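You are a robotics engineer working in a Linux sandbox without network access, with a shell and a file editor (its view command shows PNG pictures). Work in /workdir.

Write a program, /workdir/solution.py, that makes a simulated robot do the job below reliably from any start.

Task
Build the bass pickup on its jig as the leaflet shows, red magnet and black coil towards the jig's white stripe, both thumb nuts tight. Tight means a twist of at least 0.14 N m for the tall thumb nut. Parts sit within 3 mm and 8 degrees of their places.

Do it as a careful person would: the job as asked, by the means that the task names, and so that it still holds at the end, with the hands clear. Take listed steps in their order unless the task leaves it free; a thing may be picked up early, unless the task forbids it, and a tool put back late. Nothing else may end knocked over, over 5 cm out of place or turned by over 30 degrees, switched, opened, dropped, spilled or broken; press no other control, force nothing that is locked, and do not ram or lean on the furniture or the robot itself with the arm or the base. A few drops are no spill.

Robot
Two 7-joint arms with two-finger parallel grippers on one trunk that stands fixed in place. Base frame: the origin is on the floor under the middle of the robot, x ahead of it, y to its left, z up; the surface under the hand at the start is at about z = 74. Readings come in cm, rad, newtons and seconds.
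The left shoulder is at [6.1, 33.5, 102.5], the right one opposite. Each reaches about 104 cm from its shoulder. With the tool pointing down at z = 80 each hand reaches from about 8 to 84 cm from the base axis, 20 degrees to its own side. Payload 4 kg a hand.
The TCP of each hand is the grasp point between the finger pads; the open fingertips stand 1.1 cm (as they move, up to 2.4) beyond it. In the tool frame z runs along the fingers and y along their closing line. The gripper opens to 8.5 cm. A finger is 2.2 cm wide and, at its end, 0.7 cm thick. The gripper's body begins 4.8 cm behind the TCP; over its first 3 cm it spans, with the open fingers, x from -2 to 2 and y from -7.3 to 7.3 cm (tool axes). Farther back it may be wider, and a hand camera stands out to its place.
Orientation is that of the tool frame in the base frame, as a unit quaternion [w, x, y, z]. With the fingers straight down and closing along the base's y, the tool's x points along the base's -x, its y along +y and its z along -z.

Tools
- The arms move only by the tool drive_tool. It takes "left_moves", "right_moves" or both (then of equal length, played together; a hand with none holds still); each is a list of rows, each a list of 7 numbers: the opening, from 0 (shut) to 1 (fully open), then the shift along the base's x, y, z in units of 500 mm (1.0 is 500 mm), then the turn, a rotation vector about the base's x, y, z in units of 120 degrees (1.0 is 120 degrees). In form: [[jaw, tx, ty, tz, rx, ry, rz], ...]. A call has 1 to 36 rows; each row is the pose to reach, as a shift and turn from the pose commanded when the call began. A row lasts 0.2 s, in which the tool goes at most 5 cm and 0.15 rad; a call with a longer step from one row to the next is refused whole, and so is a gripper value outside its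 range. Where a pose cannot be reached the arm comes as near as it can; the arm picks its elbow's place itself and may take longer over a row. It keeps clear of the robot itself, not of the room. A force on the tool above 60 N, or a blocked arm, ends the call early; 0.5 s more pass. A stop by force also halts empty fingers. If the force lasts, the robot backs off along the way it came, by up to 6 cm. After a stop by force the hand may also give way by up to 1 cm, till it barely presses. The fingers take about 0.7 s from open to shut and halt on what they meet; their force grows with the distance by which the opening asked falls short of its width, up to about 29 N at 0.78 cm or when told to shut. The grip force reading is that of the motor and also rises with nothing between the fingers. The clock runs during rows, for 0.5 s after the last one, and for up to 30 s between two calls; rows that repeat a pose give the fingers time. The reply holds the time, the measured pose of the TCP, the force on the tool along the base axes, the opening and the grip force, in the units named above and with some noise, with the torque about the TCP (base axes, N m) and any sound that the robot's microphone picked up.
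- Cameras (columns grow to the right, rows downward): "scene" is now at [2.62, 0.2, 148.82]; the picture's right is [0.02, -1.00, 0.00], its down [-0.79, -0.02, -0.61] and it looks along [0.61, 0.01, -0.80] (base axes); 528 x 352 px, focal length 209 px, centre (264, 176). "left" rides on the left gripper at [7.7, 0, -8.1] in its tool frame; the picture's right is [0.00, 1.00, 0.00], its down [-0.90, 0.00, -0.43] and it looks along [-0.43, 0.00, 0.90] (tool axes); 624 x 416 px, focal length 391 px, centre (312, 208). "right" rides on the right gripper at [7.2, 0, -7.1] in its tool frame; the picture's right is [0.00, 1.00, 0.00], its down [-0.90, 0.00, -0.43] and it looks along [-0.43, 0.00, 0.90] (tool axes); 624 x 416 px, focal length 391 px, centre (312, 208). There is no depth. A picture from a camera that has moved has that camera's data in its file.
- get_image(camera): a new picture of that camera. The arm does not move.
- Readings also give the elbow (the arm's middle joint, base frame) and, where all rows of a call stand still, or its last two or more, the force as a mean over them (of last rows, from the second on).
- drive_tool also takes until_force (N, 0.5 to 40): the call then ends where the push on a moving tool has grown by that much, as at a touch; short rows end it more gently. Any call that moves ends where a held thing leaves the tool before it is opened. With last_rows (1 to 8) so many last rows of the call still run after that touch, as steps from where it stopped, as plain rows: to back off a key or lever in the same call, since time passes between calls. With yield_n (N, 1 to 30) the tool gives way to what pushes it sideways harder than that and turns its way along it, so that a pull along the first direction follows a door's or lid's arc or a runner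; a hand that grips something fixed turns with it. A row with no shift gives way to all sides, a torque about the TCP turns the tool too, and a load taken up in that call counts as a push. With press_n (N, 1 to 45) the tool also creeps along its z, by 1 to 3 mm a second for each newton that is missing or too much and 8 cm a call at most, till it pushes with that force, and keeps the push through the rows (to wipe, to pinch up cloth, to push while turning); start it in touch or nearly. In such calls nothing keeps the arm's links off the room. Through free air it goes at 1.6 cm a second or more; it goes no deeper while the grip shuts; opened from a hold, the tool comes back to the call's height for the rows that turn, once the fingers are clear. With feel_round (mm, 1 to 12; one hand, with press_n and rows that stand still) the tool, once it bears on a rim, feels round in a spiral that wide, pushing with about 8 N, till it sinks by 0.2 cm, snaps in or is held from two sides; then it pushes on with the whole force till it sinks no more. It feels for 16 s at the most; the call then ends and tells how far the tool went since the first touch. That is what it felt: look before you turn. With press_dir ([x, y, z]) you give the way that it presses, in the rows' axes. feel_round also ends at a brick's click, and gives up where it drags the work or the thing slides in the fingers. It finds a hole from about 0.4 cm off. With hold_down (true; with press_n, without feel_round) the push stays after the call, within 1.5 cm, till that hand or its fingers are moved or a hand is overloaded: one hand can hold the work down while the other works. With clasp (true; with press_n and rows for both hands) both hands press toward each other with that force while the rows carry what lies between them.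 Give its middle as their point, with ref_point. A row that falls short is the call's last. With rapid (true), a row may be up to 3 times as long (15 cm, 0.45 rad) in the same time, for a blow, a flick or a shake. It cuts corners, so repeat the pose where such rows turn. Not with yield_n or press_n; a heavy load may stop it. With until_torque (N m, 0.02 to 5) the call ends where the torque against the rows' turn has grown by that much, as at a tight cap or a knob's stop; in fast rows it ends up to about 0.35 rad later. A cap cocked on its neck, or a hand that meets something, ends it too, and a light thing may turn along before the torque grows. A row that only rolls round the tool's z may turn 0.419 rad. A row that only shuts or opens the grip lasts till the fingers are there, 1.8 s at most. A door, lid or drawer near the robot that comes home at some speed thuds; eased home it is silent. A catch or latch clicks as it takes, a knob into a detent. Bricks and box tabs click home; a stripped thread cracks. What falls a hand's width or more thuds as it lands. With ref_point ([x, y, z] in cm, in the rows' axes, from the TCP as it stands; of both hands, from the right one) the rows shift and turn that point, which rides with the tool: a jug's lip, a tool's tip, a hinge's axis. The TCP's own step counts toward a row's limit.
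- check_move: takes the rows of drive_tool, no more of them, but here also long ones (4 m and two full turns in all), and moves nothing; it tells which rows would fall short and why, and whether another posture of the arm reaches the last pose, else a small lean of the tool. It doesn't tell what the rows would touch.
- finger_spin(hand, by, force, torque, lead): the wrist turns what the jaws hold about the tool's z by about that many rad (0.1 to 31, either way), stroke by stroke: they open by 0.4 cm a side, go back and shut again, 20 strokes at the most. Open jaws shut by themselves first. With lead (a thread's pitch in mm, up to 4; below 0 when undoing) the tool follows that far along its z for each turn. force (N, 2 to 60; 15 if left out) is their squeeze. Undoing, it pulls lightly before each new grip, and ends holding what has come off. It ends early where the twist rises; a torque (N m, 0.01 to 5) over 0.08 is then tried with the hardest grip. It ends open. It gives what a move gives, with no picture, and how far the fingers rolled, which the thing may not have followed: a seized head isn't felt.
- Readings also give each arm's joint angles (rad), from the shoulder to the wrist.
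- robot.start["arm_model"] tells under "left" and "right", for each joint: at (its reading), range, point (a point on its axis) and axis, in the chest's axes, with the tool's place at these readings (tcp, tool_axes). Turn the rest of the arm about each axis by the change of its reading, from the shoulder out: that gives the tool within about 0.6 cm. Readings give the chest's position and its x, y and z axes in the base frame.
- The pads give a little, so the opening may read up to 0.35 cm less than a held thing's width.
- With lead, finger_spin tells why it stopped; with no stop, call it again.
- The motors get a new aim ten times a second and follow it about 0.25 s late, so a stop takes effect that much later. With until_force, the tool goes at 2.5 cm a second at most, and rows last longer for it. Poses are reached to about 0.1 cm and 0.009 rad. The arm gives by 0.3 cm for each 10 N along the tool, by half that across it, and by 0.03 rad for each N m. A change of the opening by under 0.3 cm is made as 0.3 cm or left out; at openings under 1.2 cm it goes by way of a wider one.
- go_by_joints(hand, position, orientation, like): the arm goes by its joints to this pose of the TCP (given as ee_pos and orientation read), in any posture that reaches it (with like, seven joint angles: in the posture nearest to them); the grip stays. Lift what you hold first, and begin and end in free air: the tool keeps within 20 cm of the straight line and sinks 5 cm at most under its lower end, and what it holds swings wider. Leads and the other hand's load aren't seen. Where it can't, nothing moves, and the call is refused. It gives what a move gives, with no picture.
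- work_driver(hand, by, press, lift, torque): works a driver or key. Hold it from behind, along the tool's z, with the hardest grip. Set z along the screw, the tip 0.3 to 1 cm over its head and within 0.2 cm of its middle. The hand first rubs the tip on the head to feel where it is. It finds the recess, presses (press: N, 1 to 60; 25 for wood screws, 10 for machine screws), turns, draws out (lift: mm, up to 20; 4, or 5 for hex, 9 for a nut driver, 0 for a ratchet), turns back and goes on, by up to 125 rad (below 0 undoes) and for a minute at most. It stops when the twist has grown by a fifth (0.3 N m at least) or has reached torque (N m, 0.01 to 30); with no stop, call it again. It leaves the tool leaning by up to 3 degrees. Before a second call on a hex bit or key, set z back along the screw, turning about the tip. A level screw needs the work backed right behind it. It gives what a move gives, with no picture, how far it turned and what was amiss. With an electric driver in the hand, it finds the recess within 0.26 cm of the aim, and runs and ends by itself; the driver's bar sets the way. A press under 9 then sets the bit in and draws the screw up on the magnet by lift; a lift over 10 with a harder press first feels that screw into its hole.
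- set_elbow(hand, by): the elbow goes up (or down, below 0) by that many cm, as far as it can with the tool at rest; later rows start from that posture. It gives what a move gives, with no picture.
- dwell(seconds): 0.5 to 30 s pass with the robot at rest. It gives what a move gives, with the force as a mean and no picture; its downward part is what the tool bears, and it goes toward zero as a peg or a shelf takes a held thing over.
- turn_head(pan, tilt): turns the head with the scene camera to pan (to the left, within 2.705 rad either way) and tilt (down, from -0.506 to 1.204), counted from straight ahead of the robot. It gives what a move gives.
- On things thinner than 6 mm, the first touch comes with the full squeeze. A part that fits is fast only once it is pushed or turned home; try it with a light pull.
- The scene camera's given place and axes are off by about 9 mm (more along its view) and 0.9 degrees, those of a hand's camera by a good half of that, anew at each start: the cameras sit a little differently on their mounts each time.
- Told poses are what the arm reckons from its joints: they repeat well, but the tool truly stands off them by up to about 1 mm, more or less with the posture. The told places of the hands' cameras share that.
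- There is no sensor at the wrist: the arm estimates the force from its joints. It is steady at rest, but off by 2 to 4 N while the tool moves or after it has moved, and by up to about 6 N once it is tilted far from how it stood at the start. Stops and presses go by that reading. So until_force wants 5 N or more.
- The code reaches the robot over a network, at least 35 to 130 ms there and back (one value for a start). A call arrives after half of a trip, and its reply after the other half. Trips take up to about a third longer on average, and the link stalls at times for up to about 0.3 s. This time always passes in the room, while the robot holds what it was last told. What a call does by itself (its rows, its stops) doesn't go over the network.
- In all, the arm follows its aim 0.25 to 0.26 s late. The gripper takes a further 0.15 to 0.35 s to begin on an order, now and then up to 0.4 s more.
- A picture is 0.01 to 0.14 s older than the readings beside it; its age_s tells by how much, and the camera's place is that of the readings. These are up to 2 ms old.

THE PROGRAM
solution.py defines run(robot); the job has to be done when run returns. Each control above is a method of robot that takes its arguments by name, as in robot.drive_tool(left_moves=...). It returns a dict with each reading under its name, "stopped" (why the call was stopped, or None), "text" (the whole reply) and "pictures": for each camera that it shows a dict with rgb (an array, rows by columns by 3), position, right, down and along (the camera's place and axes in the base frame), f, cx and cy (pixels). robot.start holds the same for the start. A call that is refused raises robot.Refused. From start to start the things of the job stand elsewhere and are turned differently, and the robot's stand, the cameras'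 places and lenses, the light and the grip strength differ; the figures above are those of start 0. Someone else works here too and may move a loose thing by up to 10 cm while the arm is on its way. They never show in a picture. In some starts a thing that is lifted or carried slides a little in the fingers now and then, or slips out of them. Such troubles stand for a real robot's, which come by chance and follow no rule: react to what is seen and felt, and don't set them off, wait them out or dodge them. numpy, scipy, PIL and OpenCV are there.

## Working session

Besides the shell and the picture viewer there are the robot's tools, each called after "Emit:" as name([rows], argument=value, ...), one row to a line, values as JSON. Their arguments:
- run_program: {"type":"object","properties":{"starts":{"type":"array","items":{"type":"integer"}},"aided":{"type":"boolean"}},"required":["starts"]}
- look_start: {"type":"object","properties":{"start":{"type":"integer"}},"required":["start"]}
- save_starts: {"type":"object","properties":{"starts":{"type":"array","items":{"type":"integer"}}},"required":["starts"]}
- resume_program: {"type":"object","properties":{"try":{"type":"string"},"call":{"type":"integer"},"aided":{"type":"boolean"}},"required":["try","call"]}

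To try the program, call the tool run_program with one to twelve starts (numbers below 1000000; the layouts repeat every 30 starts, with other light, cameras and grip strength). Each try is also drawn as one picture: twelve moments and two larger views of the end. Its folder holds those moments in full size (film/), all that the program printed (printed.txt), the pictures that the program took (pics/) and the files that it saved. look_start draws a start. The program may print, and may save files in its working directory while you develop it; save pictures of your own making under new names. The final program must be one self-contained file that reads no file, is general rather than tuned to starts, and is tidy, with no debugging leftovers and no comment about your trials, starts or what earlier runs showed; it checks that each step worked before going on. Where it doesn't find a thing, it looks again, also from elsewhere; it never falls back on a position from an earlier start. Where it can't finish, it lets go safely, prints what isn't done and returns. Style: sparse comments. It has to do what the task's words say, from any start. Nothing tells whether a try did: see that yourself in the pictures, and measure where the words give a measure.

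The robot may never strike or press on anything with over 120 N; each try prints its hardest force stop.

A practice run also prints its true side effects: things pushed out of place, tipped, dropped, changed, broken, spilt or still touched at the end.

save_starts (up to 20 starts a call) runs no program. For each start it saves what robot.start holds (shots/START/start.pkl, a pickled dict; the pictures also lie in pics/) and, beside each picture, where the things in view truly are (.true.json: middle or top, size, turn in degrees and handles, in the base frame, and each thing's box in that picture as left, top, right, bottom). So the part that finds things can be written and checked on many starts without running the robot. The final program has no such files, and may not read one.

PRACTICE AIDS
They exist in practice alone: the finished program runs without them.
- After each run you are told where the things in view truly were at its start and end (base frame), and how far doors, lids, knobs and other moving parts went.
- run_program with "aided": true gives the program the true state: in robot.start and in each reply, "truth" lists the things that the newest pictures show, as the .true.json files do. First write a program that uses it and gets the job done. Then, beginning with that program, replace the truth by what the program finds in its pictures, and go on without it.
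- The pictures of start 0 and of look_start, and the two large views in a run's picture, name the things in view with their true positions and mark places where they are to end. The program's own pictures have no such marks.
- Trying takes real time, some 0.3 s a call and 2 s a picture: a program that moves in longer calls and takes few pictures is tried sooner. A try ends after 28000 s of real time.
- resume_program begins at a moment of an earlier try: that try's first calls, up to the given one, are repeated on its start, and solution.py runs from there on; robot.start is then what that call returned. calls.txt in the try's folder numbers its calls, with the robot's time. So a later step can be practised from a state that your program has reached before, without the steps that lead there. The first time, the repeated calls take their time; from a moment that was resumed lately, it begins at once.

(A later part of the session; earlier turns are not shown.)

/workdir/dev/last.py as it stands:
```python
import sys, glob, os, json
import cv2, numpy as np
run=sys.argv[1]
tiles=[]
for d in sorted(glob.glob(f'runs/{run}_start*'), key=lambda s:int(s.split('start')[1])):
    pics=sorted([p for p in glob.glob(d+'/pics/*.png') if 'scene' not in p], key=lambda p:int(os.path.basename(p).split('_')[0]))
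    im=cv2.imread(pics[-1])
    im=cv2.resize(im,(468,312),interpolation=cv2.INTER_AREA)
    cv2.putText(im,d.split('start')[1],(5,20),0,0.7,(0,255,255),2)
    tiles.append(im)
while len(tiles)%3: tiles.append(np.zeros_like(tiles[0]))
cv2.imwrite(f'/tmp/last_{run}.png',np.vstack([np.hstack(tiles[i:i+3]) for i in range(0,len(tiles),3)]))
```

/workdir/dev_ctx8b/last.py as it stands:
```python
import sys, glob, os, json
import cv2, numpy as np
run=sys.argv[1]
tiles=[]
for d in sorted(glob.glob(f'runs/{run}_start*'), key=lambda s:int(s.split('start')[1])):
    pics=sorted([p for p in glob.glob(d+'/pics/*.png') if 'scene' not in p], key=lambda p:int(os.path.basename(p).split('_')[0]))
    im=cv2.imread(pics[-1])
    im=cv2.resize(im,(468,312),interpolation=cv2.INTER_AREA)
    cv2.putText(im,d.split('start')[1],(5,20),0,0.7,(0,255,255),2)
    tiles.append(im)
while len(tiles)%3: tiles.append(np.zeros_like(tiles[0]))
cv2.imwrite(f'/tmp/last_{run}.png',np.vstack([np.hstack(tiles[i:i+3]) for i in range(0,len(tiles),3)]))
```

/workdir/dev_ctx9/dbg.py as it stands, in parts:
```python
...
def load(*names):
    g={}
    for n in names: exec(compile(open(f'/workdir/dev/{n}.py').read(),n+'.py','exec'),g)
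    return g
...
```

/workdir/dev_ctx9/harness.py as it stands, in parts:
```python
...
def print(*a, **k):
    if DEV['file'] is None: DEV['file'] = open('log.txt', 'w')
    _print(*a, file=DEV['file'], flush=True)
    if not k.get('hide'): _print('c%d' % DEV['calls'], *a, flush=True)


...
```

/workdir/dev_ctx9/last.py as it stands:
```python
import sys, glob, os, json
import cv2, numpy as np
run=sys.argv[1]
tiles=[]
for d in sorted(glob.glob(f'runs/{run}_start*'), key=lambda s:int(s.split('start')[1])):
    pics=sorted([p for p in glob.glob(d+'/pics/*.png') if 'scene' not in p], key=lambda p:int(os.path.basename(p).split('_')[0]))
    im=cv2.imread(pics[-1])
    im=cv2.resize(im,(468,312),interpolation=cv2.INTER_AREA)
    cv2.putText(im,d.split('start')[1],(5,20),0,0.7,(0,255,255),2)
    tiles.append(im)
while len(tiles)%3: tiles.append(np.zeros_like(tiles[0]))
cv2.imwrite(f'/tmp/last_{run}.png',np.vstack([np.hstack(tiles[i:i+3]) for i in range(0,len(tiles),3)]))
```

Emit:
run_program(starts=[270,271,273,276,278,284,286,288,289,291,294,299], aided=false)

```text
start 270: the program ran to its end; ended at 1456 s after 492 calls; force stops 0; side effects: none; picture: runs/045_start270/film.png
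truly, at the start (base frame, cm): brass base plate middle [57.1, -4.6, 75.6], turned -105.0 degrees; red bar magnet middle [75.2, 29.4, 75.0], turned 55.0 degrees; black coil middle [72.4, -10.3, 74.7], turned 93.0 degrees; pole piece middle [47.1, -3.6, 75.2], turned -67.0 degrees; pole piece middle [70.4, -22.7, 76.0], turned 166.0 degrees; pole piece middle [79.2, -37.4, 76.0], turned 158.0 degrees; pole piece middle [71.4, -30.9, 76.0], turned 158.0 degrees; blue bar magnet middle [70.8, 9.8, 75.3], turned -179.0 degrees; cream coil middle [77.1, 0.7, 74.7], turned -141.0 degrees; pole piece middle [66.2, -18.9, 75.2], turned -178.0 degrees; pole piece middle [53.8, 6.6, 75.2], turned -171.0 degrees; pole piece middle [70.1, -38.2, 76.0], turned 79.0 degrees; pole piece middle [79.5, -12.8, 75.2], turned 12.0 degrees; pickup cover middle [60.3, 23.7, 76.4], turned 141.0 degrees; tall thumb nut middle [87.5, -27.4, 74.8], turned 44.0 degrees; tall thumb nut middle [49.5, -39.1, 74.8], turned -100.0 degrees
truly, at the end (base frame, cm): brass base plate middle [66.6, -5.9, 76.8], turned -90.0 degrees; black coil middle [65.4, -6.0, 77.1], turned 89.0 degrees; pole piece middle [65.5, -3.2, 77.6], turned -12.0 degrees; pole piece middle [67.8, -6.9, 77.6], turned -113.0 degrees; pole piece middle [65.4, -8.9, 77.6], turned -102.0 degrees; pole piece middle [65.4, -5.1, 77.6], turned -124.0 degrees; cream coil middle [67.8, -6.0, 77.1], turned -91.0 degrees; pole piece middle [67.8, -5.1, 77.6], turned -102.0 degrees; pole piece middle [67.8, -8.9, 77.6], turned -124.0 degrees; pole piece middle [65.4, -7.0, 77.6], turned 168.0 degrees; pickup cover middle [66.7, -6.1, 77.0], turned 90.0 degrees; new valve middle [65.4, 49.7, 83.6], turned -90.0 degrees; red cage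 nut middle [65.4, 56.2, 91.0], turned -90.0 degrees; burnt valve middle [66.6, 35.5, 79.1], turned -90.0 degrees; valve cage middle [65.4, 56.2, 84.7], turned -90.0 degrees; valve holding block middle [66.6, 35.5, 75.0], turned -90.0 degrees
The pickup is built.

start 271: the program ran to its end; ended at 1420 s after 530 calls; force stops 0; side effects: none; picture: runs/045_start271/film.png
truly, at the start (base frame, cm): brass base plate middle [67.1, 9.8, 76.4], turned 114.0 degrees; red bar magnet middle [63.6, 22.2, 74.5], turned -25.0 degrees; black coil middle [70.1, -38.0, 75.5], turned 84.0 degrees; pole piece middle [48.8, -22.0, 75.2], turned 113.0 degrees; pole piece middle [45.1, -17.5, 75.2], turned -12.0 degrees; pole piece middle [55.8, -51.0, 75.2], turned -52.0 degrees; pole piece middle [75.4, -43.5, 75.2], turned -112.0 degrees; blue bar magnet middle [68.8, -2.7, 74.5], turned -2.0 degrees; cream coil middle [69.1, -18.1, 74.7], turned 90.0 degrees; pole piece middle [38.6, -0.3, 75.2], turned 113.0 degrees; pole piece middle [65.1, -13.4, 75.2], turned 121.0 degrees; pole piece middle [62.5, -31.3, 76.0], turned -87.0 degrees; pole piece middle [73.5, -21.2, 75.2], turned 165.0 degrees; pickup cover middle [42.6, 13.4, 76.2], turned -140.0 degrees; tall thumb nut middle [39.2, -14.0, 74.8], turned -59.0 degrees; tall thumb nut middle [47.2, -5.9, 74.8], turned 73.0 degrees
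truly, at the end (base frame, cm): brass base plate middle [56.5, -10.9, 76.8], turned 90.0 degrees; pole piece middle [57.7, -12.0, 77.6], turned -167.0 degrees; pole piece middle [57.7, -10.1, 77.6], turned 56.0 degrees; pole piece middle [55.4, -13.9, 77.6], turned 57.0 degrees; pole piece middle [55.4, -12.0, 77.6], turned -11.0 degrees; pole piece middle [55.4, -8.2, 77.6], turned 147.0 degrees; pole piece middle [57.7, -8.2, 77.6], turned -170.0 degrees; pole piece middle [55.4, -10.1, 77.6], turned -10.0 degrees; pickup cover middle [56.6, -11.1, 77.0], turned -90.0 degrees; tall thumb nut middle [56.6, -4.6, 77.9], turned 28.0 degrees; tall thumb nut middle [56.6, -17.4, 77.9], turned -171.0 degrees; red cage nut middle [55.4, 51.2, 91.0], turned -90.0 degrees; new valve middle [55.4, 44.7, 83.6], turned -90.0 degrees; valve cage middle [55.4, 51.2, 84.7], turned -90.0 degrees; valve amplifier tone knob middle [50.3, 51.5, 77.2], turned to 0.0 degrees (shut 0.0, open 300.0); burnt valve middle [56.6, 30.5, 79.1], turned -90.0 degrees
truly, parts that move: valve amplifier tone knob turns from 0 (shut) to 300 (open) degrees: 0 at the start, 0 to 0 on the way, 0 at the end; valve amplifier volume knob turns from 0 (shut) to 300 (open) degrees: 0 at the start, 0 to 0 on the way, 0 at the end
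the base plate slipped out of the fingers; looking again
the fingers met something over the red magnet; looking again
the cover is not where it was seen; looking again
The pickup is built.

start 273: the program ran to its end; ended at 1463 s after 467 calls; force stops 0; side effects: none; picture: runs/045_start273/film.png
truly, at the start (base frame, cm): brass base plate middle [82.9, 21.3, 76.0], turned 42.0 degrees; red bar magnet middle [47.0, 3.3, 74.5], turned -112.0 degrees; black coil middle [70.2, -21.9, 75.1], turned -19.0 degrees; pole piece middle [78.0, -10.9, 75.2], turned 36.0 degrees; pole piece middle [68.3, -40.6, 76.0], turned -58.0 degrees; pole piece middle [78.7, -43.2, 75.2], turned -69.0 degrees; blue bar magnet middle [66.6, 19.4, 75.3], turned -44.0 degrees; cream coil middle [74.2, -33.5, 75.5], turned -54.0 degrees; pole piece middle [53.1, -7.1, 75.2], turned -165.0 degrees; pole piece middle [69.4, -4.1, 75.2], turned -162.0 degrees; pole piece middle [52.2, -1.6, 75.2], turned -71.0 degrees; pole piece middle [45.5, -29.0, 75.2], turned -82.0 degrees; pickup cover middle [51.6, 20.0, 76.2], turned 112.0 degrees; tall thumb nut middle [70.9, -14.0, 74.8], turned 59.0 degrees; tall thumb nut middle [55.6, -21.0, 74.8], turned 124.0 degrees; pole piece board middle [63.6, -32.5, 74.8], turned -90.0 degrees
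truly, at the end (base frame, cm): brass base plate middle [61.6, -10.9, 76.8], turned 90.0 degrees; red bar magnet middle [60.4, -10.9, 75.9], turned -90.0 degrees; blue bar magnet middle [62.8, -11.0, 75.9], turned -90.0 degrees; pole piece middle [62.8, -10.1, 77.6], turned -98.0 degrees; pole piece middle [62.8, -8.2, 77.6], turned -97.0 degrees; pole piece middle [62.7, -12.0, 77.6], turned -17.0 degrees; pickup cover middle [61.6, -11.1, 77.0], turned 90.0 degrees; tall thumb nut middle [61.6, -17.4, 77.9], turned 33.0 degrees; tall thumb nut middle [61.6, -4.6, 77.9], turned 39.0 degrees; red cage nut middle [60.4, 51.2, 91.0], turned -90.0 degrees; new valve middle [60.4, 44.7, 83.6], turned -90.0 degrees; valve cage middle [60.4, 51.2, 84.7], turned -90.0 degrees; burnt valve middle [61.6, 30.5, 79.1], turned -90.0 degrees; valve holding block middle [61.6, 30.5, 75.0], turned -90.0 degrees; pole piece board middle [63.6, -32.5, 74.8], turned -90.0 degrees; valve amplifier middle [64.8, 51.0, 82.7], turned -90.0 degrees
The pickup is built.

start 276: the program ran to its end; ended at 1564 s after 557 calls; force stops 0; side effects: none; picture: runs/045_start276/film.png
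truly, at the start (base frame, cm): brass base plate middle [74.9, 10.5, 76.8], turned -81.0 degrees; red bar magnet middle [77.9, 24.6, 75.3], turned 46.0 degrees; black coil middle [76.1, -13.0, 74.7], turned 179.0 degrees; pole piece middle [54.3, -5.7, 75.2], turned 119.0 degrees; pole piece middle [57.1, 3.2, 75.2], turned 173.0 degrees; pole piece middle [52.2, 1.4, 75.2], turned -51.0 degrees; pole piece middle [70.1, -28.1, 76.0], turned 76.0 degrees; blue bar magnet middle [49.1, 11.1, 74.5], turned 103.0 degrees; cream coil middle [56.8, -12.5, 74.7], turned -36.0 degrees; pole piece middle [43.4, -18.2, 75.2], turned 2.0 degrees; pole piece middle [56.4, -29.7, 74.5], turned -90.0 degrees; pole piece middle [77.0, -35.3, 76.0], turned 121.0 degrees; pole piece middle [69.2, -44.6, 75.2], turned -80.0 degrees; pickup cover middle [59.8, 22.1, 76.4], turned 125.0 degrees; tall thumb nut middle [81.1, -31.7, 75.3], turned 2.0 degrees; tall thumb nut middle [69.8, -19.9, 75.6], turned -16.0 degrees
truly, at the end (base frame, cm): brass base plate middle [66.7, -6.0, 76.8], turned -90.0 degrees; black coil middle [65.6, -6.0, 77.1], turned -90.0 degrees; pole piece middle [67.9, -5.1, 77.6], turned -170.0 degrees; pole piece middle [67.9, -7.0, 77.6], turned 9.0 degrees; pole piece middle [67.9, -8.9, 77.6], turned 163.0 degrees; cream coil middle [67.9, -6.0, 77.1], turned 90.0 degrees; pole piece middle [65.5, -3.2, 77.6], turned 73.0 degrees; pole piece middle [65.5, -8.9, 77.6], turned 139.0 degrees; pole piece middle [65.5, -5.1, 77.6], turned -145.0 degrees; pole piece middle [65.5, -7.0, 77.6], turned 12.0 degrees; pickup cover middle [66.7, -6.1, 77.0], turned 90.0 degrees; new valve middle [65.4, 49.7, 83.6], turned -90.0 degrees; red cage nut middle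 [65.4, 56.2, 91.0], turned -90.0 degrees; burnt valve middle [66.6, 35.5, 79.1], turned -90.0 degrees; valve cage middle [65.4, 56.2, 84.7], turned -90.0 degrees; valve holding block middle [66.6, 35.5, 75.0], turned -90.0 degrees
the fingers met something over the pole piece; looking again
the thumb nut is not where it was seen; looking again
the thumb nut sits askew in the fingers; looking again
The pickup is built.

start 278: the program ran to its end; ended at 1781 s after 569 calls; force stops 0; side effects: none; picture: runs/045_start278/film.png
truly, at the start (base frame, cm): brass base plate middle [61.6, 14.3, 77.1], turned -93.0 degrees; red bar magnet middle [69.5, -2.0, 74.5], turned 80.0 degrees; black coil middle [75.5, -19.4, 74.7], turned 169.0 degrees; pole piece middle [73.0, -22.6, 74.5], turned 178.0 degrees; pole piece middle [65.1, -30.6, 76.0], turned -14.0 degrees; pole piece middle [55.0, -19.2, 75.2], turned -91.0 degrees; pole piece middle [43.8, -14.1, 75.2], turned -66.0 degrees; blue bar magnet middle [47.4, -5.1, 74.5], turned 4.0 degrees; cream coil middle [39.2, -26.3, 74.7], turned 43.0 degrees; pole piece middle [71.2, -47.0, 75.2], turned -101.0 degrees; pole piece middle [42.4, -9.9, 75.2], turned 161.0 degrees; pole piece middle [50.4, -17.4, 75.2], turned 88.0 degrees; pickup cover middle [47.2, 14.7, 76.4], turned -116.0 degrees; tall thumb nut middle [68.0, -12.3, 74.8], turned 115.0 degrees; tall thumb nut middle [81.2, -39.7, 74.8], turned -22.0 degrees; cover board middle [59.9, 14.4, 74.7], turned -93.0 degrees
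truly, at the end (base frame, cm): brass base plate middle [61.6, -11.0, 76.8], turned -90.0 degrees; red bar magnet middle [60.5, -11.0, 75.9], turned 90.0 degrees; black coil middle [60.4, -11.0, 77.1], turned 90.0 degrees; pole piece middle [62.7, -13.9, 77.6], turned 68.0 degrees; pole piece middle [62.7, -8.2, 77.6], turned -24.0 degrees; pole piece middle [60.4, -8.2, 77.6], turned 3.0 degrees; blue bar magnet middle [62.7, -11.0, 75.9], turned 90.0 degrees; cream coil middle [62.7, -11.0, 77.1], turned -90.0 degrees; pole piece middle [62.7, -10.1, 77.6], turned -26.0 degrees; pole piece middle [62.7, -12.0, 77.6], turned 33.0 degrees; pickup cover middle [61.6, -11.1, 77.0], turned 90.0 degrees; tall thumb nut middle [61.6, -4.6, 77.9], turned -8.0 degrees; tall thumb nut middle [61.6, -17.4, 77.9], turned 56.0 degrees; red cage nut middle [60.4, 51.2, 91.0], turned -90.0 degrees; new valve middle [60.4, 44.7, 83.6], turned -90.0 degrees; valve cage middle [60.4, 51.2, 84.7], turned -90.0 degrees
truly, parts that move: valve amplifier tone knob turns from 0 (shut) to 300 (open) degrees: 0 at the start, 0 to 0 on the way, 0 at the end
the black coil sits askew in the fingers; looking again
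the pole piece slipped out of the fingers; looking again
The pickup is built.

start 284: the program ran to its end; ended at 1278 s after 466 calls; force stops 0; side effects: none; picture: runs/045_start284/film.png
truly, at the start (base frame, cm): brass base plate middle [66.4, 2.6, 77.0], turned -85.0 degrees; red bar magnet middle [54.7, 10.8, 75.3], turned 123.0 degrees; black coil middle [40.4, -46.5, 74.7], turned 19.0 degrees; pole piece middle [46.2, -2.4, 75.2], turned 113.0 degrees; pole piece middle [55.3, -46.4, 75.2], turned 121.0 degrees; pole piece middle [54.0, -7.1, 75.2], turned -114.0 degrees; pole piece middle [44.0, -29.4, 75.2], turned -10.0 degrees; blue bar magnet middle [77.3, -6.6, 74.5], turned -114.0 degrees; cream coil middle [74.1, -17.5, 74.7], turned 83.0 degrees; pole piece middle [68.7, -31.5, 76.0], turned -68.0 degrees; pole piece middle [50.9, -16.1, 75.2], turned -8.0 degrees; pole piece middle [65.7, -28.1, 76.0], turned 164.0 degrees; pole piece middle [69.0, -12.0, 75.2], turned 118.0 degrees; pickup cover middle [37.2, 2.0, 75.6], turned -87.0 degrees; tall thumb nut middle [80.2, -37.2, 74.8], turned 43.0 degrees; tall thumb nut middle [63.3, -48.6, 74.8], turned 108.0 degrees
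truly, at the end (base frame, cm): brass base plate middle [61.6, -11.1, 76.8], turned -90.0 degrees; pole piece middle [60.4, -8.2, 77.6], turned 169.0 degrees; pole piece middle [62.8, -10.1, 77.6], turned -47.0 degrees; blue bar magnet middle [62.8, -11.0, 75.9], turned -90.0 degrees; cream coil middle [62.7, -11.1, 77.1], turned 90.0 degrees; pole piece middle [60.4, -10.1, 77.6], turned 9.0 degrees; pole piece middle [62.7, -12.0, 77.6], turned 59.0 degrees; pole piece middle [62.7, -13.9, 77.6], turned -114.0 degrees; pole piece middle [62.8, -8.2, 77.6], turned -174.0 degrees; pickup cover middle [61.6, -11.0, 77.0], turned -90.0 degrees; tall thumb nut middle [61.6, -4.6, 77.9], turned 25.0 degrees; red cage nut middle [60.4, 51.2, 91.0], turned -90.0 degrees; new valve middle [60.4, 44.7, 83.6], turned -90.0 degrees; valve cage middle [60.4, 51.2, 84.7], turned -90.0 degrees; valve amplifier tone knob middle [55.3, 51.5, 77.2], turned to 0.0 degrees (shut 0.0, open 300.0); burnt valve middle [61.6, 30.5, 79.1], turned -90.0 degrees
truly, parts that move: valve amplifier tone knob turns from 0 (shut) to 300 (open) degrees: 0 at the start, 0 to 0 on the way, 0 at the end; valve amplifier volume knob turns from 0 (shut) to 300 (open) degrees: 0 at the start, 0 to 0 on the way, 0 at the end
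The pickup is built.

start 286: the program ran to its end; ended at 1461 s after 515 calls; force stops 0; side effects: none; picture: runs/045_start286/film.png
truly, at the start (base frame, cm): brass base plate middle [70.8, 15.7, 76.2], turned 111.0 degrees; red bar magnet middle [58.1, 29.6, 74.5], turned 174.0 degrees; black coil middle [64.7, -18.0, 75.4], turned 120.0 degrees; pole piece middle [54.7, -17.7, 74.5], turned 25.0 degrees; pole piece middle [66.1, -41.9, 75.2], turned -166.0 degrees; pole piece middle [74.6, -25.8, 75.2], turned -154.0 degrees; pole piece middle [69.7, -25.6, 76.0], turned 30.0 degrees; blue bar magnet middle [71.6, -4.8, 74.5], turned -26.0 degrees; cream coil middle [34.6, -33.6, 74.7], turned 96.0 degrees; pole piece middle [61.9, -31.2, 76.0], turned -146.0 degrees; pole piece middle [46.8, -4.0, 75.2], turned -120.0 degrees; pole piece middle [72.6, -18.1, 75.2], turned 116.0 degrees; pole piece middle [63.1, -6.0, 75.2], turned -64.0 degrees; pickup cover middle [44.0, 16.9, 76.3], turned 124.0 degrees; tall thumb nut middle [42.0, -19.0, 74.8], turned 170.0 degrees; tall thumb nut middle [53.5, -43.2, 74.8], turned -71.0 degrees
truly, at the end (base frame, cm): brass base plate middle [56.6, -6.0, 76.8], turned 90.0 degrees; red bar magnet middle [55.5, -5.9, 75.9], turned -90.0 degrees; pickup cover middle [56.7, -5.9, 77.0], turned 90.0 degrees; tall thumb nut middle [56.6, 0.4, 77.9], turned -70.0 degrees; tall thumb nut middle [56.6, -12.4, 77.9], turned 65.0 degrees; new valve middle [55.4, 49.7, 83.6], turned -90.0 degrees; burnt valve middle [56.6, 35.5, 79.1], turned -90.0 degrees; valve cage middle [55.4, 56.2, 84.7], turned -90.0 degrees; valve holding block middle [56.6, 35.5, 75.0], turned -90.0 degrees; pole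 piece board middle [58.6, -27.5, 74.8], turned -90.0 degrees; valve amplifier middle [59.8, 56.0, 82.7], turned -90.0 degrees; cover board middle [57.4, 18.4, 74.7], turned -88.0 degrees
truly, parts that move: valve amplifier tone knob turns from 0 (shut) to 300 (open) degrees: 0 at the start, 0 to 0 on the way, 0 at the end; valve amplifier volume knob turns from 0 (shut) to 300 (open) degrees: 0 at the start, 0 to 0 on the way, 0 at the end
The pickup is built.

start 288: the program ran to its end; ended at 1741 s after 511 calls; force stops 0; side effects: none; picture: runs/045_start288/film.png
truly, at the start (base frame, cm): brass base plate middle [77.2, 17.0, 75.6], turned 172.0 degrees; red bar magnet middle [80.6, -9.4, 74.5], turned 38.0 degrees; black coil middle [48.9, -46.8, 74.7], turned 129.0 degrees; pole piece middle [75.0, -19.5, 75.2], turned 111.0 degrees; pole piece middle [83.6, -37.2, 75.2], turned -16.0 degrees; pole piece middle [83.0, -16.0, 75.2], turned 109.0 degrees; pole piece middle [49.2, -10.5, 75.2], turned -118.0 degrees; blue bar magnet middle [53.0, -24.8, 74.5], turned -70.0 degrees; cream coil middle [77.9, -28.1, 75.3], turned -156.0 degrees; pole piece middle [76.3, -40.8, 76.0], turned -113.0 degrees; pole piece middle [66.0, -48.9, 75.2], turned -102.0 degrees; pole piece middle [59.0, -15.1, 75.2], turned 73.0 degrees; pole piece middle [64.1, -51.9, 75.2], turned 90.0 degrees; pickup cover middle [46.4, 8.1, 76.1], turned 33.0 degrees; tall thumb nut middle [64.6, -28.0, 75.2], turned 114.0 degrees; tall thumb nut middle [44.1, -27.7, 74.8], turned 101.0 degrees
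truly, at the end (base frame, cm): brass base plate middle [66.6, -15.9, 76.8], turned 90.0 degrees; red bar magnet middle [65.4, -16.0, 75.9], turned 90.0 degrees; pole piece middle [67.7, -15.0, 77.6], turned -169.0 degrees; blue bar magnet middle [67.8, -16.0, 75.9], turned 90.0 degrees; pickup cover middle [66.6, -16.1, 77.0], turned 90.0 degrees; red cage nut middle [65.4, 46.2, 91.0], turned -90.0 degrees; valve amplifier tone knob middle [60.3, 46.5, 77.2], turned to 0.0 degrees (shut 0.0, open 300.0); valve cage middle [65.4, 46.2, 84.7], turned -90.0 degrees; valve amplifier volume knob middle [60.3, 52.2, 77.2], turned to 0.0 degrees (shut 0.0, open 300.0); burnt valve middle [66.6, 25.5, 79.1], turned -90.0 degrees; pole piece board middle [68.6, -37.5, 74.8], turned -90.0 degrees
truly, parts that move: valve amplifier tone knob turns from 0 (shut) to 300 (open) degrees: 0 at the start, 0 to 0 on the way, 0 at the end; valve amplifier volume knob turns from 0 (shut) to 300 (open) degrees: 0 at the start, 0 to 0 on the way, 0 at the end
the pole piece slipped out of the fingers; looking again
The pickup is built.

start 289: the program ran to its end; ended at 1366 s after 451 calls; force stops 0; side effects: none; picture: runs/045_start289/film.png
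truly, at the start (base frame, cm): brass base plate middle [52.4, 10.0, 76.8], turned 102.0 degrees; red bar magnet middle [63.9, 8.7, 75.3], turned 72.0 degrees; black coil middle [47.2, -16.3, 75.1], turned -105.0 degrees; pole piece middle [46.5, -4.6, 75.2], turned 28.0 degrees; pole piece middle [46.7, -8.2, 75.2], turned -34.0 degrees; pole piece middle [67.4, -27.4, 76.0], turned -153.0 degrees; pole piece middle [37.5, -22.9, 75.2], turned 109.0 degrees; blue bar magnet middle [72.0, -6.7, 74.5], turned -27.0 degrees; cream coil middle [64.0, -20.2, 75.5], turned 85.0 degrees; pole piece middle [41.6, -41.2, 75.2], turned -55.0 degrees; pole piece middle [60.4, -17.7, 75.2], turned 94.0 degrees; pole piece middle [39.8, -36.4, 75.2], turned 22.0 degrees; pole piece middle [43.0, -30.6, 75.2], turned -171.0 degrees; pickup cover middle [36.6, 20.3, 76.1], turned 121.0 degrees; tall thumb nut middle [43.1, 1.2, 74.8], turned -65.0 degrees; tall thumb nut middle [72.8, -20.3, 74.8], turned 37.0 degrees
truly, at the end (base frame, cm): brass base plate middle [56.6, -6.0, 76.8], turned 90.0 degrees; pickup cover middle [56.6, -5.9, 77.0], turned 90.0 degrees; tall thumb nut middle [56.6, -12.4, 77.9], turned 47.0 degrees; tall thumb nut middle [56.6, 0.4, 77.9], turned -32.0 degrees; new valve middle [55.4, 49.7, 83.6], turned -90.0 degrees; burnt valve middle [56.6, 35.5, 79.1], turned -90.0 degrees; valve cage middle [55.4, 56.2, 84.7], turned -90.0 degrees; valve holding block middle [56.6, 35.5, 75.0], turned -90.0 degrees; pole piece board middle [58.6, -27.5, 74.8], turned -90.0 degrees; cover board middle [52.0, 16.3, 74.7], turned -84.0 degrees; valve amplifier middle [59.9, 56.0, 82.7], turned -90.0 degrees
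truly, parts that move: valve amplifier tone knob turns from 0 (shut) to 300 (open) degrees: 0 at the start, 0 to 0 on the way, 0 at the end
The pickup is built.

start 291: the program ran to its end; ended at 1418 s after 491 calls; force stops 0; side effects: none; picture: runs/045_start291/film.png
truly, at the start (base frame, cm): brass base plate middle [40.6, 13.4, 75.6], turned 81.0 degrees; red bar magnet middle [71.3, 2.7, 75.1], turned 131.0 degrees; black coil middle [44.5, -9.5, 74.7], turned 55.0 degrees; pole piece middle [51.9, -20.5, 75.2], turned -99.0 degrees; pole piece middle [49.1, -2.2, 75.2], turned 52.0 degrees; blue bar magnet middle [78.6, 18.9, 74.5], turned -145.0 degrees; cream coil middle [64.3, -21.7, 75.2], turned -62.0 degrees; pole piece middle [64.1, -2.0, 75.2], turned 172.0 degrees; pole piece middle [74.1, -30.0, 75.2], turned 174.0 degrees; pole piece middle [38.6, -10.9, 75.2], turned 106.0 degrees; pole piece middle [61.4, -42.2, 74.5], turned -179.0 degrees; pickup cover middle [55.7, 17.7, 76.4], turned 25.0 degrees; tall thumb nut middle [66.1, -44.5, 74.8], turned 86.0 degrees; tall thumb nut middle [76.2, -36.9, 74.8], turned 9.0 degrees; pole piece board middle [58.6, -32.5, 74.8], turned -90.0 degrees; cover board middle [58.1, 11.5, 74.7], turned -90.0 degrees
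truly, at the end (base frame, cm): brass base plate middle [56.7, -10.9, 76.8], turned 90.0 degrees; red bar magnet middle [55.6, -11.0, 75.9], turned 90.0 degrees; black coil middle [55.5, -11.0, 77.1], turned 90.0 degrees; pole piece middle [57.8, -11.9, 77.6], turned -54.0 degrees; pole piece middle [57.8, -10.0, 77.6], turned 101.0 degrees; blue bar magnet middle [57.9, -11.0, 75.9], turned 90.0 degrees; cream coil middle [57.8, -11.0, 77.1], turned 90.0 degrees; pole piece middle [57.8, -13.8, 77.6], turned 165.0 degrees; pickup cover middle [56.6, -11.1, 77.0], turned 90.0 degrees; tall thumb nut middle [56.6, -17.4, 77.9], turned 43.0 degrees; tall thumb nut middle [56.6, -4.6, 77.9], turned 40.0 degrees; red cage nut middle [55.4, 51.2, 91.0], turned -90.0 degrees; new valve middle [55.4, 44.7, 83.6], turned -90.0 degrees; valve cage middle [55.4, 51.2, 84.7], turned -90.0 degrees; burnt valve middle [56.6, 30.5, 79.1], turned -90.0 degrees; valve holding block middle [56.6, 30.5, 75.0], turned -90.0 degrees
truly, parts that move: valve amplifier tone knob turns from 0 (shut) to 300 (open) degrees: 0 at the start, 0 to 0 on the way, 0 at the end; valve amplifier volume knob turns from 0 (shut) to 300 (open) degrees: 0 at the start, 0 to 0 on the way, 0 at the end
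the thumb nut slipped out of the fingers; looking again
The pickup is built.

start 294: the program ran to its end; ended at 1659 s after 541 calls; force stops 0; side effects: none; picture: runs/045_start294/film.png
truly, at the start (base frame, cm): brass base plate middle [73.7, 15.7, 77.0], turned 63.0 degrees; red bar magnet middle [80.8, -4.7, 74.5], turned 123.0 degrees; black coil middle [83.0, -28.4, 75.2], turned -93.0 degrees; pole piece middle [70.0, -18.6, 76.0], turned 169.0 degrees; pole piece middle [45.8, -35.5, 75.2], turned 110.0 degrees; pole piece middle [69.6, -36.0, 74.5], turned 6.0 degrees; pole piece middle [73.8, -9.6, 75.2], turned -112.0 degrees; blue bar magnet middle [81.4, 13.7, 75.0], turned -134.0 degrees; cream coil middle [68.3, -26.4, 75.5], turned 112.0 degrees; pole piece middle [59.3, -12.3, 75.2], turned 91.0 degrees; pole piece middle [58.1, -8.8, 75.2], turned 170.0 degrees; pole piece middle [50.3, -27.5, 75.2], turned -115.0 degrees; pole piece middle [79.8, -13.1, 75.2], turned 128.0 degrees; pickup cover middle [54.9, 11.2, 76.3], turned 21.0 degrees; tall thumb nut middle [59.6, -42.3, 74.8], turned 133.0 degrees; tall thumb nut middle [49.2, 1.3, 74.8], turned 157.0 degrees
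truly, at the end (base frame, cm): brass base plate middle [66.6, -6.0, 76.8], turned 90.0 degrees; red bar magnet middle [65.5, -6.1, 75.9], turned 90.0 degrees; pole piece middle [67.7, -8.9, 77.6], turned -110.0 degrees; pole piece middle [67.7, -3.2, 77.6], turned -45.0 degrees; cream coil middle [67.7, -6.0, 77.1], turned -90.0 degrees; pole piece middle [67.7, -7.0, 77.6], turned 158.0 degrees; pole piece middle [67.7, -5.1, 77.6], turned -123.0 degrees; pickup cover middle [66.5, -6.1, 77.0], turned 90.0 degrees; tall thumb nut middle [66.6, -12.4, 77.9], turned -9.0 degrees; tall thumb nut middle [66.6, 0.4, 77.9], turned 57.0 degrees; new valve middle [65.4, 49.7, 83.6], turned -90.0 degrees; red cage nut middle [65.4, 56.2, 91.0], turned -90.0 degrees; burnt valve middle [66.6, 35.5, 79.1], turned -90.0 degrees; valve amplifier tone knob middle [60.3, 56.5, 77.2], turned to 0.0 degrees (shut 0.0, open 300.0); valve cage middle [65.4, 56.2, 84.7], turned -90.0 degrees; valve holding block middle [66.6, 35.5, 75.0], turned -90.0 degrees
truly, parts that move: valve amplifier tone knob turns from 0 (shut) to 300 (open) degrees: 0 at the start, 0 to 0 on the way, 0 at the end
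The pickup is built.

start 299: the program ran to its end; ended at 1394 s after 509 calls; force stops 0; side effects: none; picture: runs/045_start299/film.png
truly, at the start (base frame, cm): brass base plate middle [53.9, 8.9, 76.4], turned 0.0 degrees; red bar magnet middle [62.5, 16.2, 75.3], turned -7.0 degrees; black coil middle [66.3, -35.3, 75.5], turned -113.0 degrees; pole piece middle [39.1, -14.2, 75.2], turned 26.0 degrees; pole piece middle [47.8, -7.9, 75.2], turned 145.0 degrees; pole piece middle [49.1, -11.2, 75.2], turned 156.0 degrees; pole piece middle [53.7, -1.5, 75.2], turned 99.0 degrees; blue bar magnet middle [76.1, 6.8, 74.5], turned -44.0 degrees; cream coil middle [74.7, -5.4, 74.7], turned 164.0 degrees; pole piece middle [74.7, -27.1, 76.0], turned -172.0 degrees; pole piece middle [50.6, -5.0, 75.2], turned 111.0 degrees; pole piece middle [46.1, -0.3, 75.2], turned 159.0 degrees; pole piece middle [53.4, -15.3, 75.2], turned -108.0 degrees; pickup cover middle [44.0, 25.5, 76.3], turned 119.0 degrees; tall thumb nut middle [51.0, -26.5, 75.2], turned 168.0 degrees; tall thumb nut middle [72.1, -40.1, 75.6], turned -2.0 degrees
truly, at the end (base frame, cm): brass base plate middle [61.6, -6.0, 76.8], turned -90.0 degrees; pole piece middle [60.4, -7.0, 77.6], turned 99.0 degrees; pole piece middle [62.7, -8.9, 77.6], turned -168.0 degrees; pole piece middle [60.4, -8.9, 77.6], turned -88.0 degrees; pole piece middle [62.7, -5.1, 77.6], turned 163.0 degrees; pole piece middle [62.7, -7.0, 77.6], turned -41.0 degrees; pickup cover middle [61.6, -6.1, 77.0], turned 89.0 degrees; tall thumb nut middle [61.6, 0.4, 77.9], turned -21.0 degrees; tall thumb nut middle [61.6, -12.4, 77.9], turned 140.0 degrees; new valve middle [60.4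, 49.7, 83.6], turned -90.0 degrees; red cage nut middle [60.4, 56.2, 91.0], turned -90.0 degrees; burnt valve middle [61.6, 35.5, 79.1], turned -90.0 degrees; valve cage middle [60.4, 56.2, 84.7], turned -90.0 degrees; valve amplifier tone knob middle [55.3, 56.5, 77.2], turned to 0.0 degrees (shut 0.0, open 300.0); valve holding block middle [61.6, 35.5, 75.0], turned -90.0 degrees; pole piece board middle [63.9, -30.6, 74.8], turned -99.0 degrees
truly, parts that move: valve amplifier tone knob turns from 0 (shut) to 300 (open) degrees: 0 at the start, 0 to 0 on the way, 0 at the end
the left arm refuses a move: it found no way there; nothing moved; looking again
the right arm refuses a move: it found no way there; nothing moved; looking again
The pickup is built.
```

```bash
cd /workdir; python3 dev/last.py 045; python3 dev/stage.py 045; grep -h -A3 '"pole piece board"' shots/29/*.true.json shots/29/pics/*.true.json 2>/dev/null | head -20; python3 - <<'E'
import json,glob
for p in glob.glob('/workdir/shots/29/**/*.true.json',recursive=True)+glob.glob('/workdir/shots/59/**/*.true.json',recursive=True):
    d=json.load(open(p)); d=d if isinstance(d,list) else d.get('things',d)
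    for t in d:
        if isinstance(t,dict) and 'board' in t.get('name',''): print(p[-30:], {k:v for k,v in t.items() if k in('name','centre','middle','yaw','turn')})
E
```

```text
ts/29/pics/000_scene.true.json {'name': 'cover board', 'centre': [55.5, 15.8, 74.7], 'yaw': -95.0}
ts/29/pics/000_right.true.json {'name': 'cover board', 'centre': [55.5, 15.8, 74.7], 'yaw': -95.0}
ots/29/pics/000_left.true.json {'name': 'cover board', 'centre': [55.5, 15.8, 74.7], 'yaw': -95.0}
```

View /tmp/last_045.png

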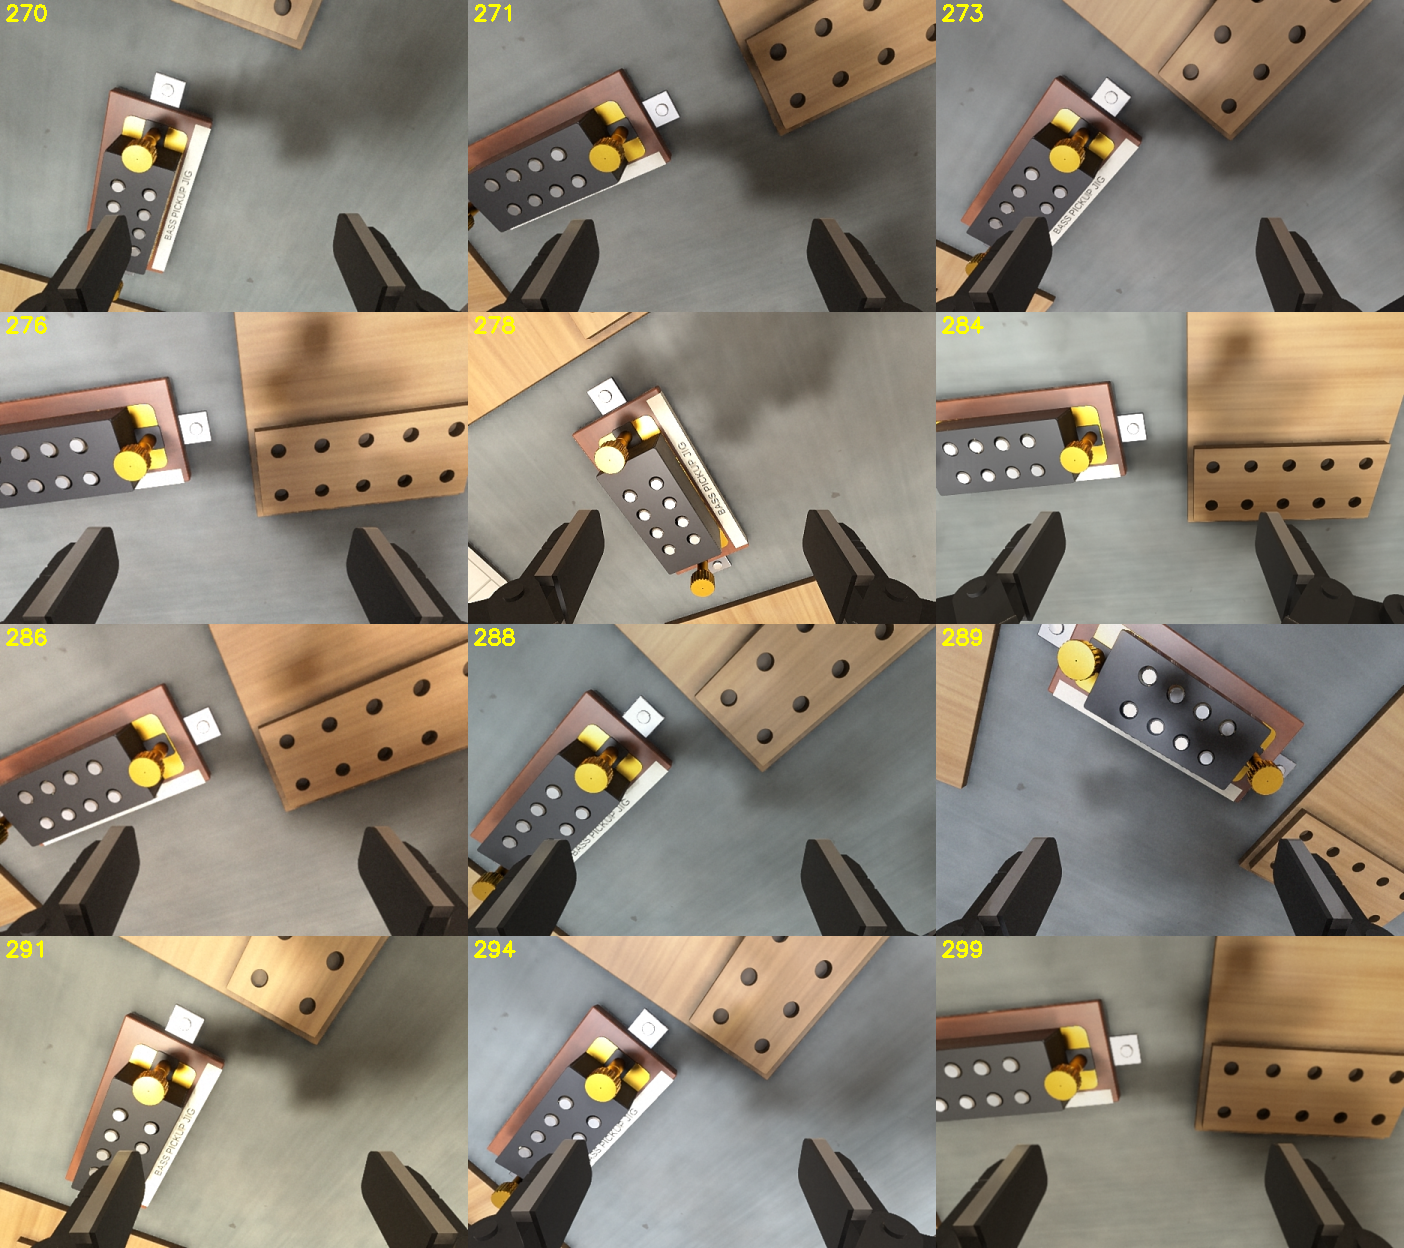

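View /tmp/stage_045.png

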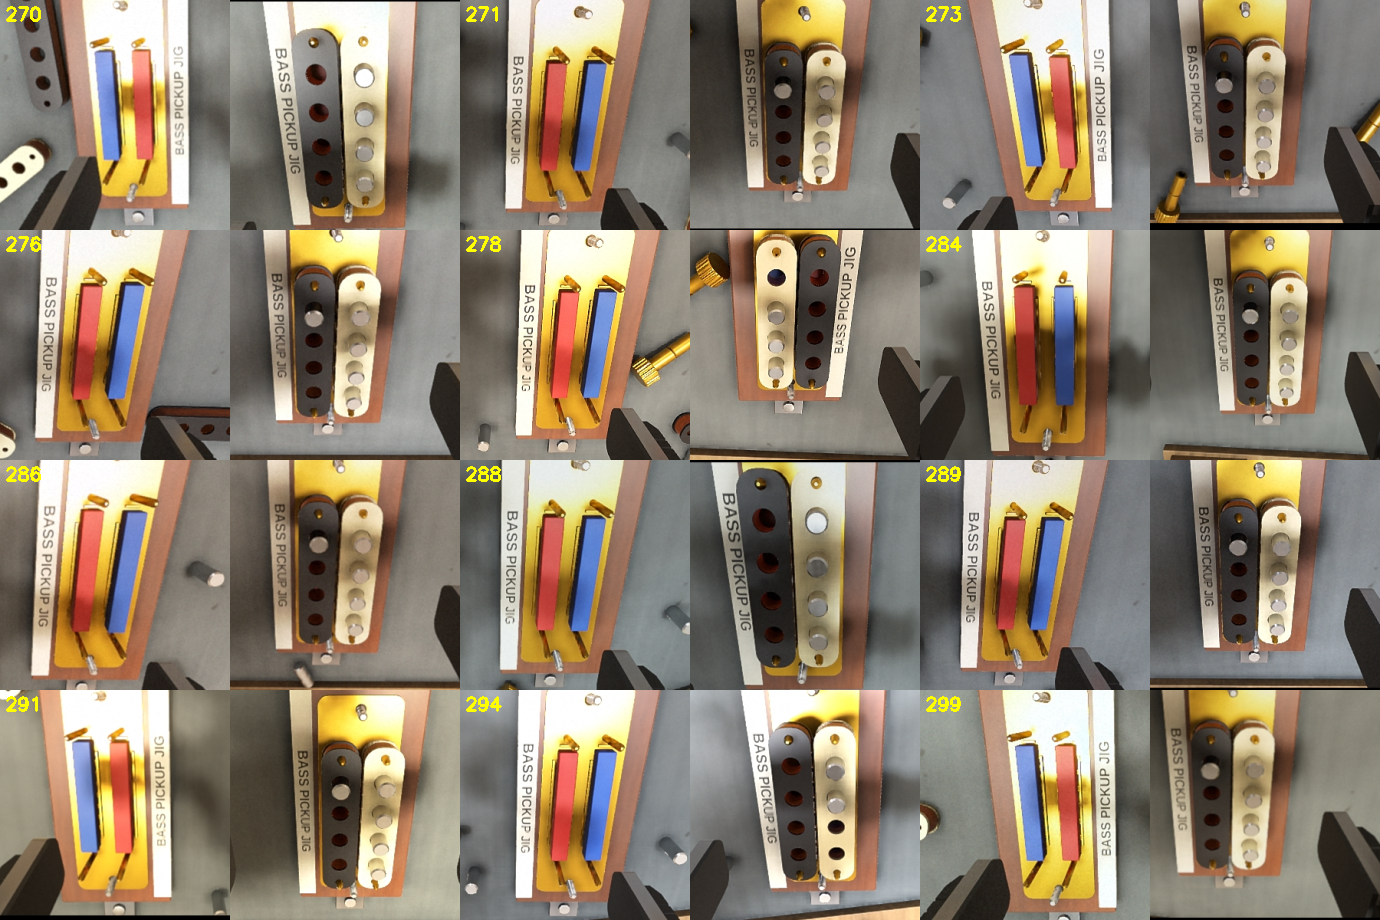

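```bash
cd /workdir; python3 - <<'E'
import glob, os, cv2, numpy as np, pickle
tiles=[]
for s in (270,276,284,288):
    pics=sorted([p for p in glob.glob(f'runs/045_start{s}/pics/*.png') if 'scene' not in p], key=lambda p:int(os.path.basename(p).split('_')[0]))
    for p in (pics[-4],pics[-3],pics[-2]):
        im=cv2.resize(cv2.imread(p),(468,312),interpolation=cv2.INTER_AREA); cv2.putText(im,f'{s} '+os.path.basename(p),(5,20),0,0.6,(0,255,255),2); tiles.append(im)
cv2.imwrite('/tmp/nuts45.png',np.vstack([np.hstack(tiles[i:i+3]) for i in range(0,12,3)]))
for d in sorted(glob.glob('runs/*_start*')):
    s=int(d.split('start')[1])
    if s%30==29 and os.path.isdir(d+'/views'):
        for v in sorted(glob.glob(d+'/views/*.pkl'), key=lambda p:int(os.path.basename(p)[:-4]))[:25]:
            t=[t for t in pickle.load(open(v,'rb'))['truth'] if t['name']=='pole piece board']
            if t: print(d, os.path.basename(v), t[0]['centre'], t[0]['yaw']); break
E
```

```text
runs/024_start59 5.pkl [63.8, -30.6, 74.8] -99.0
runs/029_start149 24.pkl [63.8, -30.6, 74.8] -99.0
runs/031_start179 24.pkl [63.8, -30.6, 74.8] -99.0
```

View /tmp/nuts45.png

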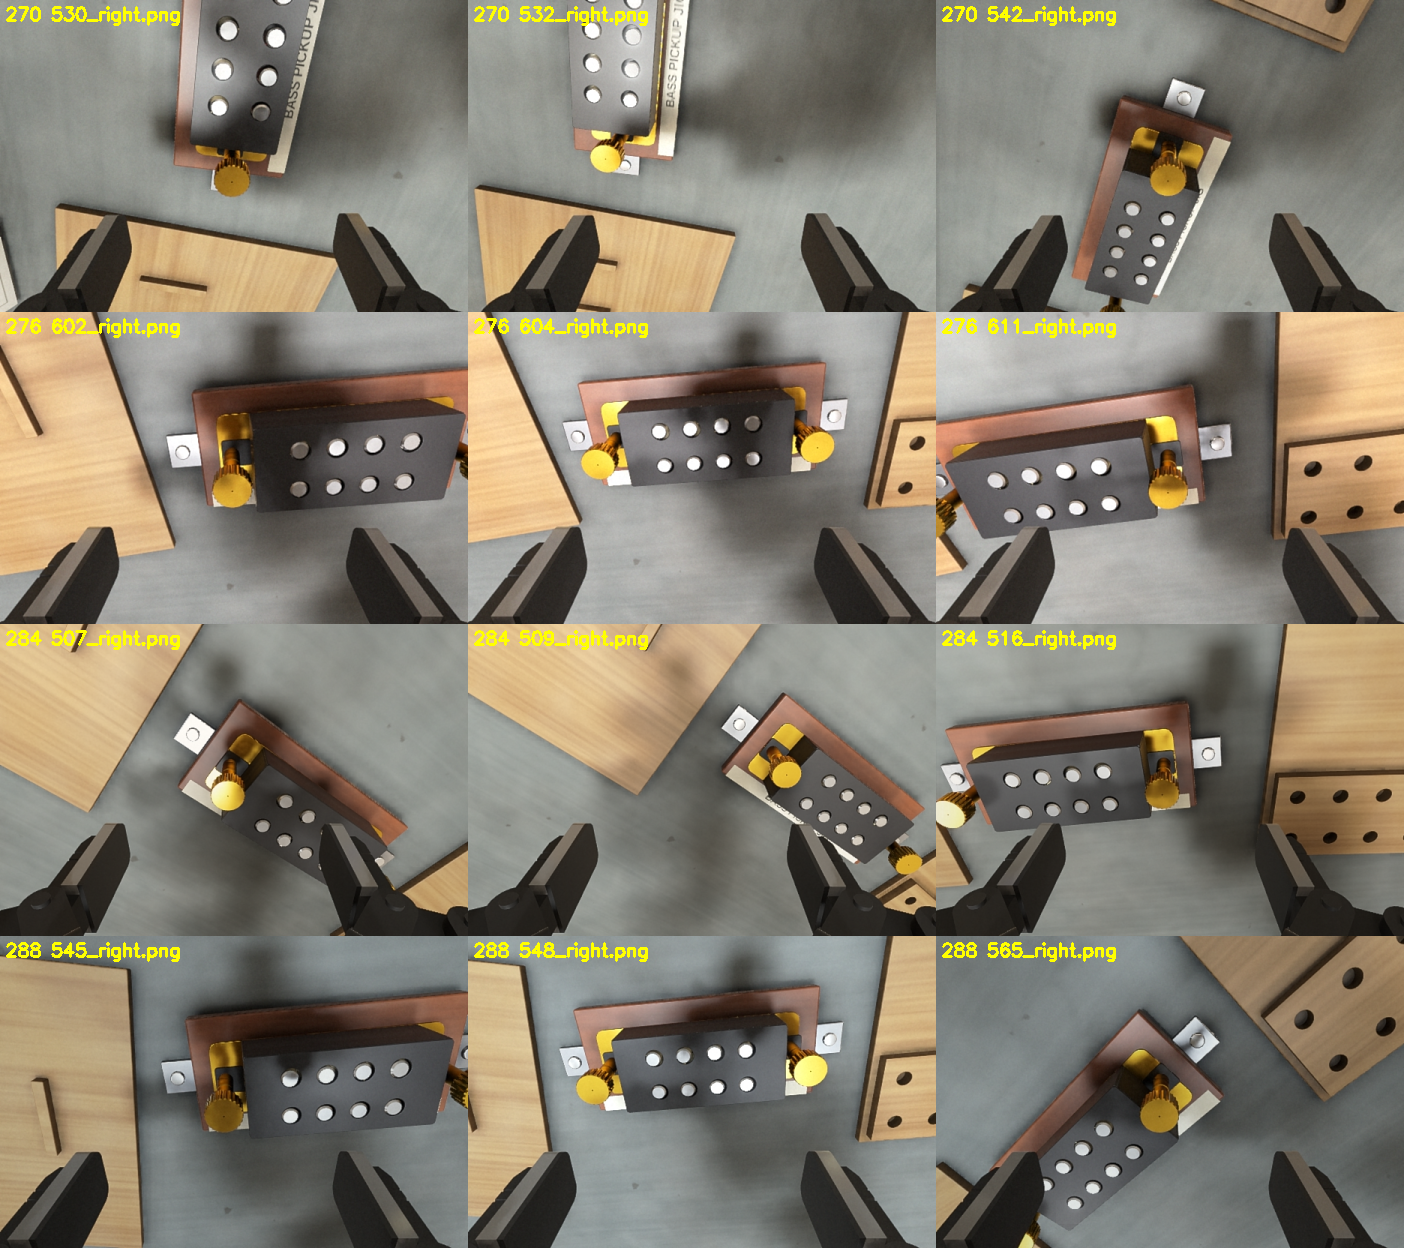

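```bash
cd /workdir; rm -rf __pycache__; cmp solution.py dev/final_v3.py && cmp solution.py runs/045_start299/solution.py && echo "final = tested"; grep -n "^TWISTS\|^import\|^from" solution.py; tail -22 solution.py; cat runs/045_start*/printed.txt | sort | uniq -c | sort -rn
```

```text
final = tested
2:import bisect
3:import collections
4:import contextlib
5:import functools
6:import itertools
8:import cv2
9:import numpy as np
10:from scipy import fft, ndimage, optimize
11:from scipy.spatial.transform import Rotation
1755:TWISTS = (0.25, 0.25, 0.22, 0.19, 0.17, 0.16)
            # Each nut is tried a second time, since the cover settles under the other one.
            if self.tight[seat] < 2:
                try:
                    self.tighten(seat)
                except Trouble as trouble:
                    self.recover(trouble)


def run(robot):
    job = Job(robot)
    try:
        job.build()
    except Trouble as trouble:
        print(f"Stopped: {trouble}")
    for hand in list(job.out):
        with contextlib.suppress(Trouble):
            if hand.load is not None:
                job.empty_hand(hand)
            job.park(hand)
    undone = [f"{seat.kind.name} not in place" for seat in job.seats if seat.thing is None]
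    undone += ["thumb nut not tight" for seat in job.seats[-2:] if not job.tight[seat]]
    print("Not done: " + ", ".join(undone or ["the whole job"]) if undone or not job.seats else "The pickup is built.")
     12 The pickup is built.
      2 the pole piece slipped out of the fingers; looking again
      1 the thumb nut slipped out of the fingers; looking again
      1 the thumb nut sits askew in the fingers; looking again
      1 the thumb nut is not where it was seen; looking again
      1 the right arm refuses a move: it found no way there; nothing moved; looking again
      1 the left arm refuses a move: it found no way there; nothing moved; looking again
      1 the fingers met something over the red magnet; looking again
      1 the fingers met something over the pole piece; looking again
      1 the cover is not where it was seen; looking again
      1 the black coil sits askew in the fingers; looking again
      1 the base plate slipped out of the fingers; looking again
```

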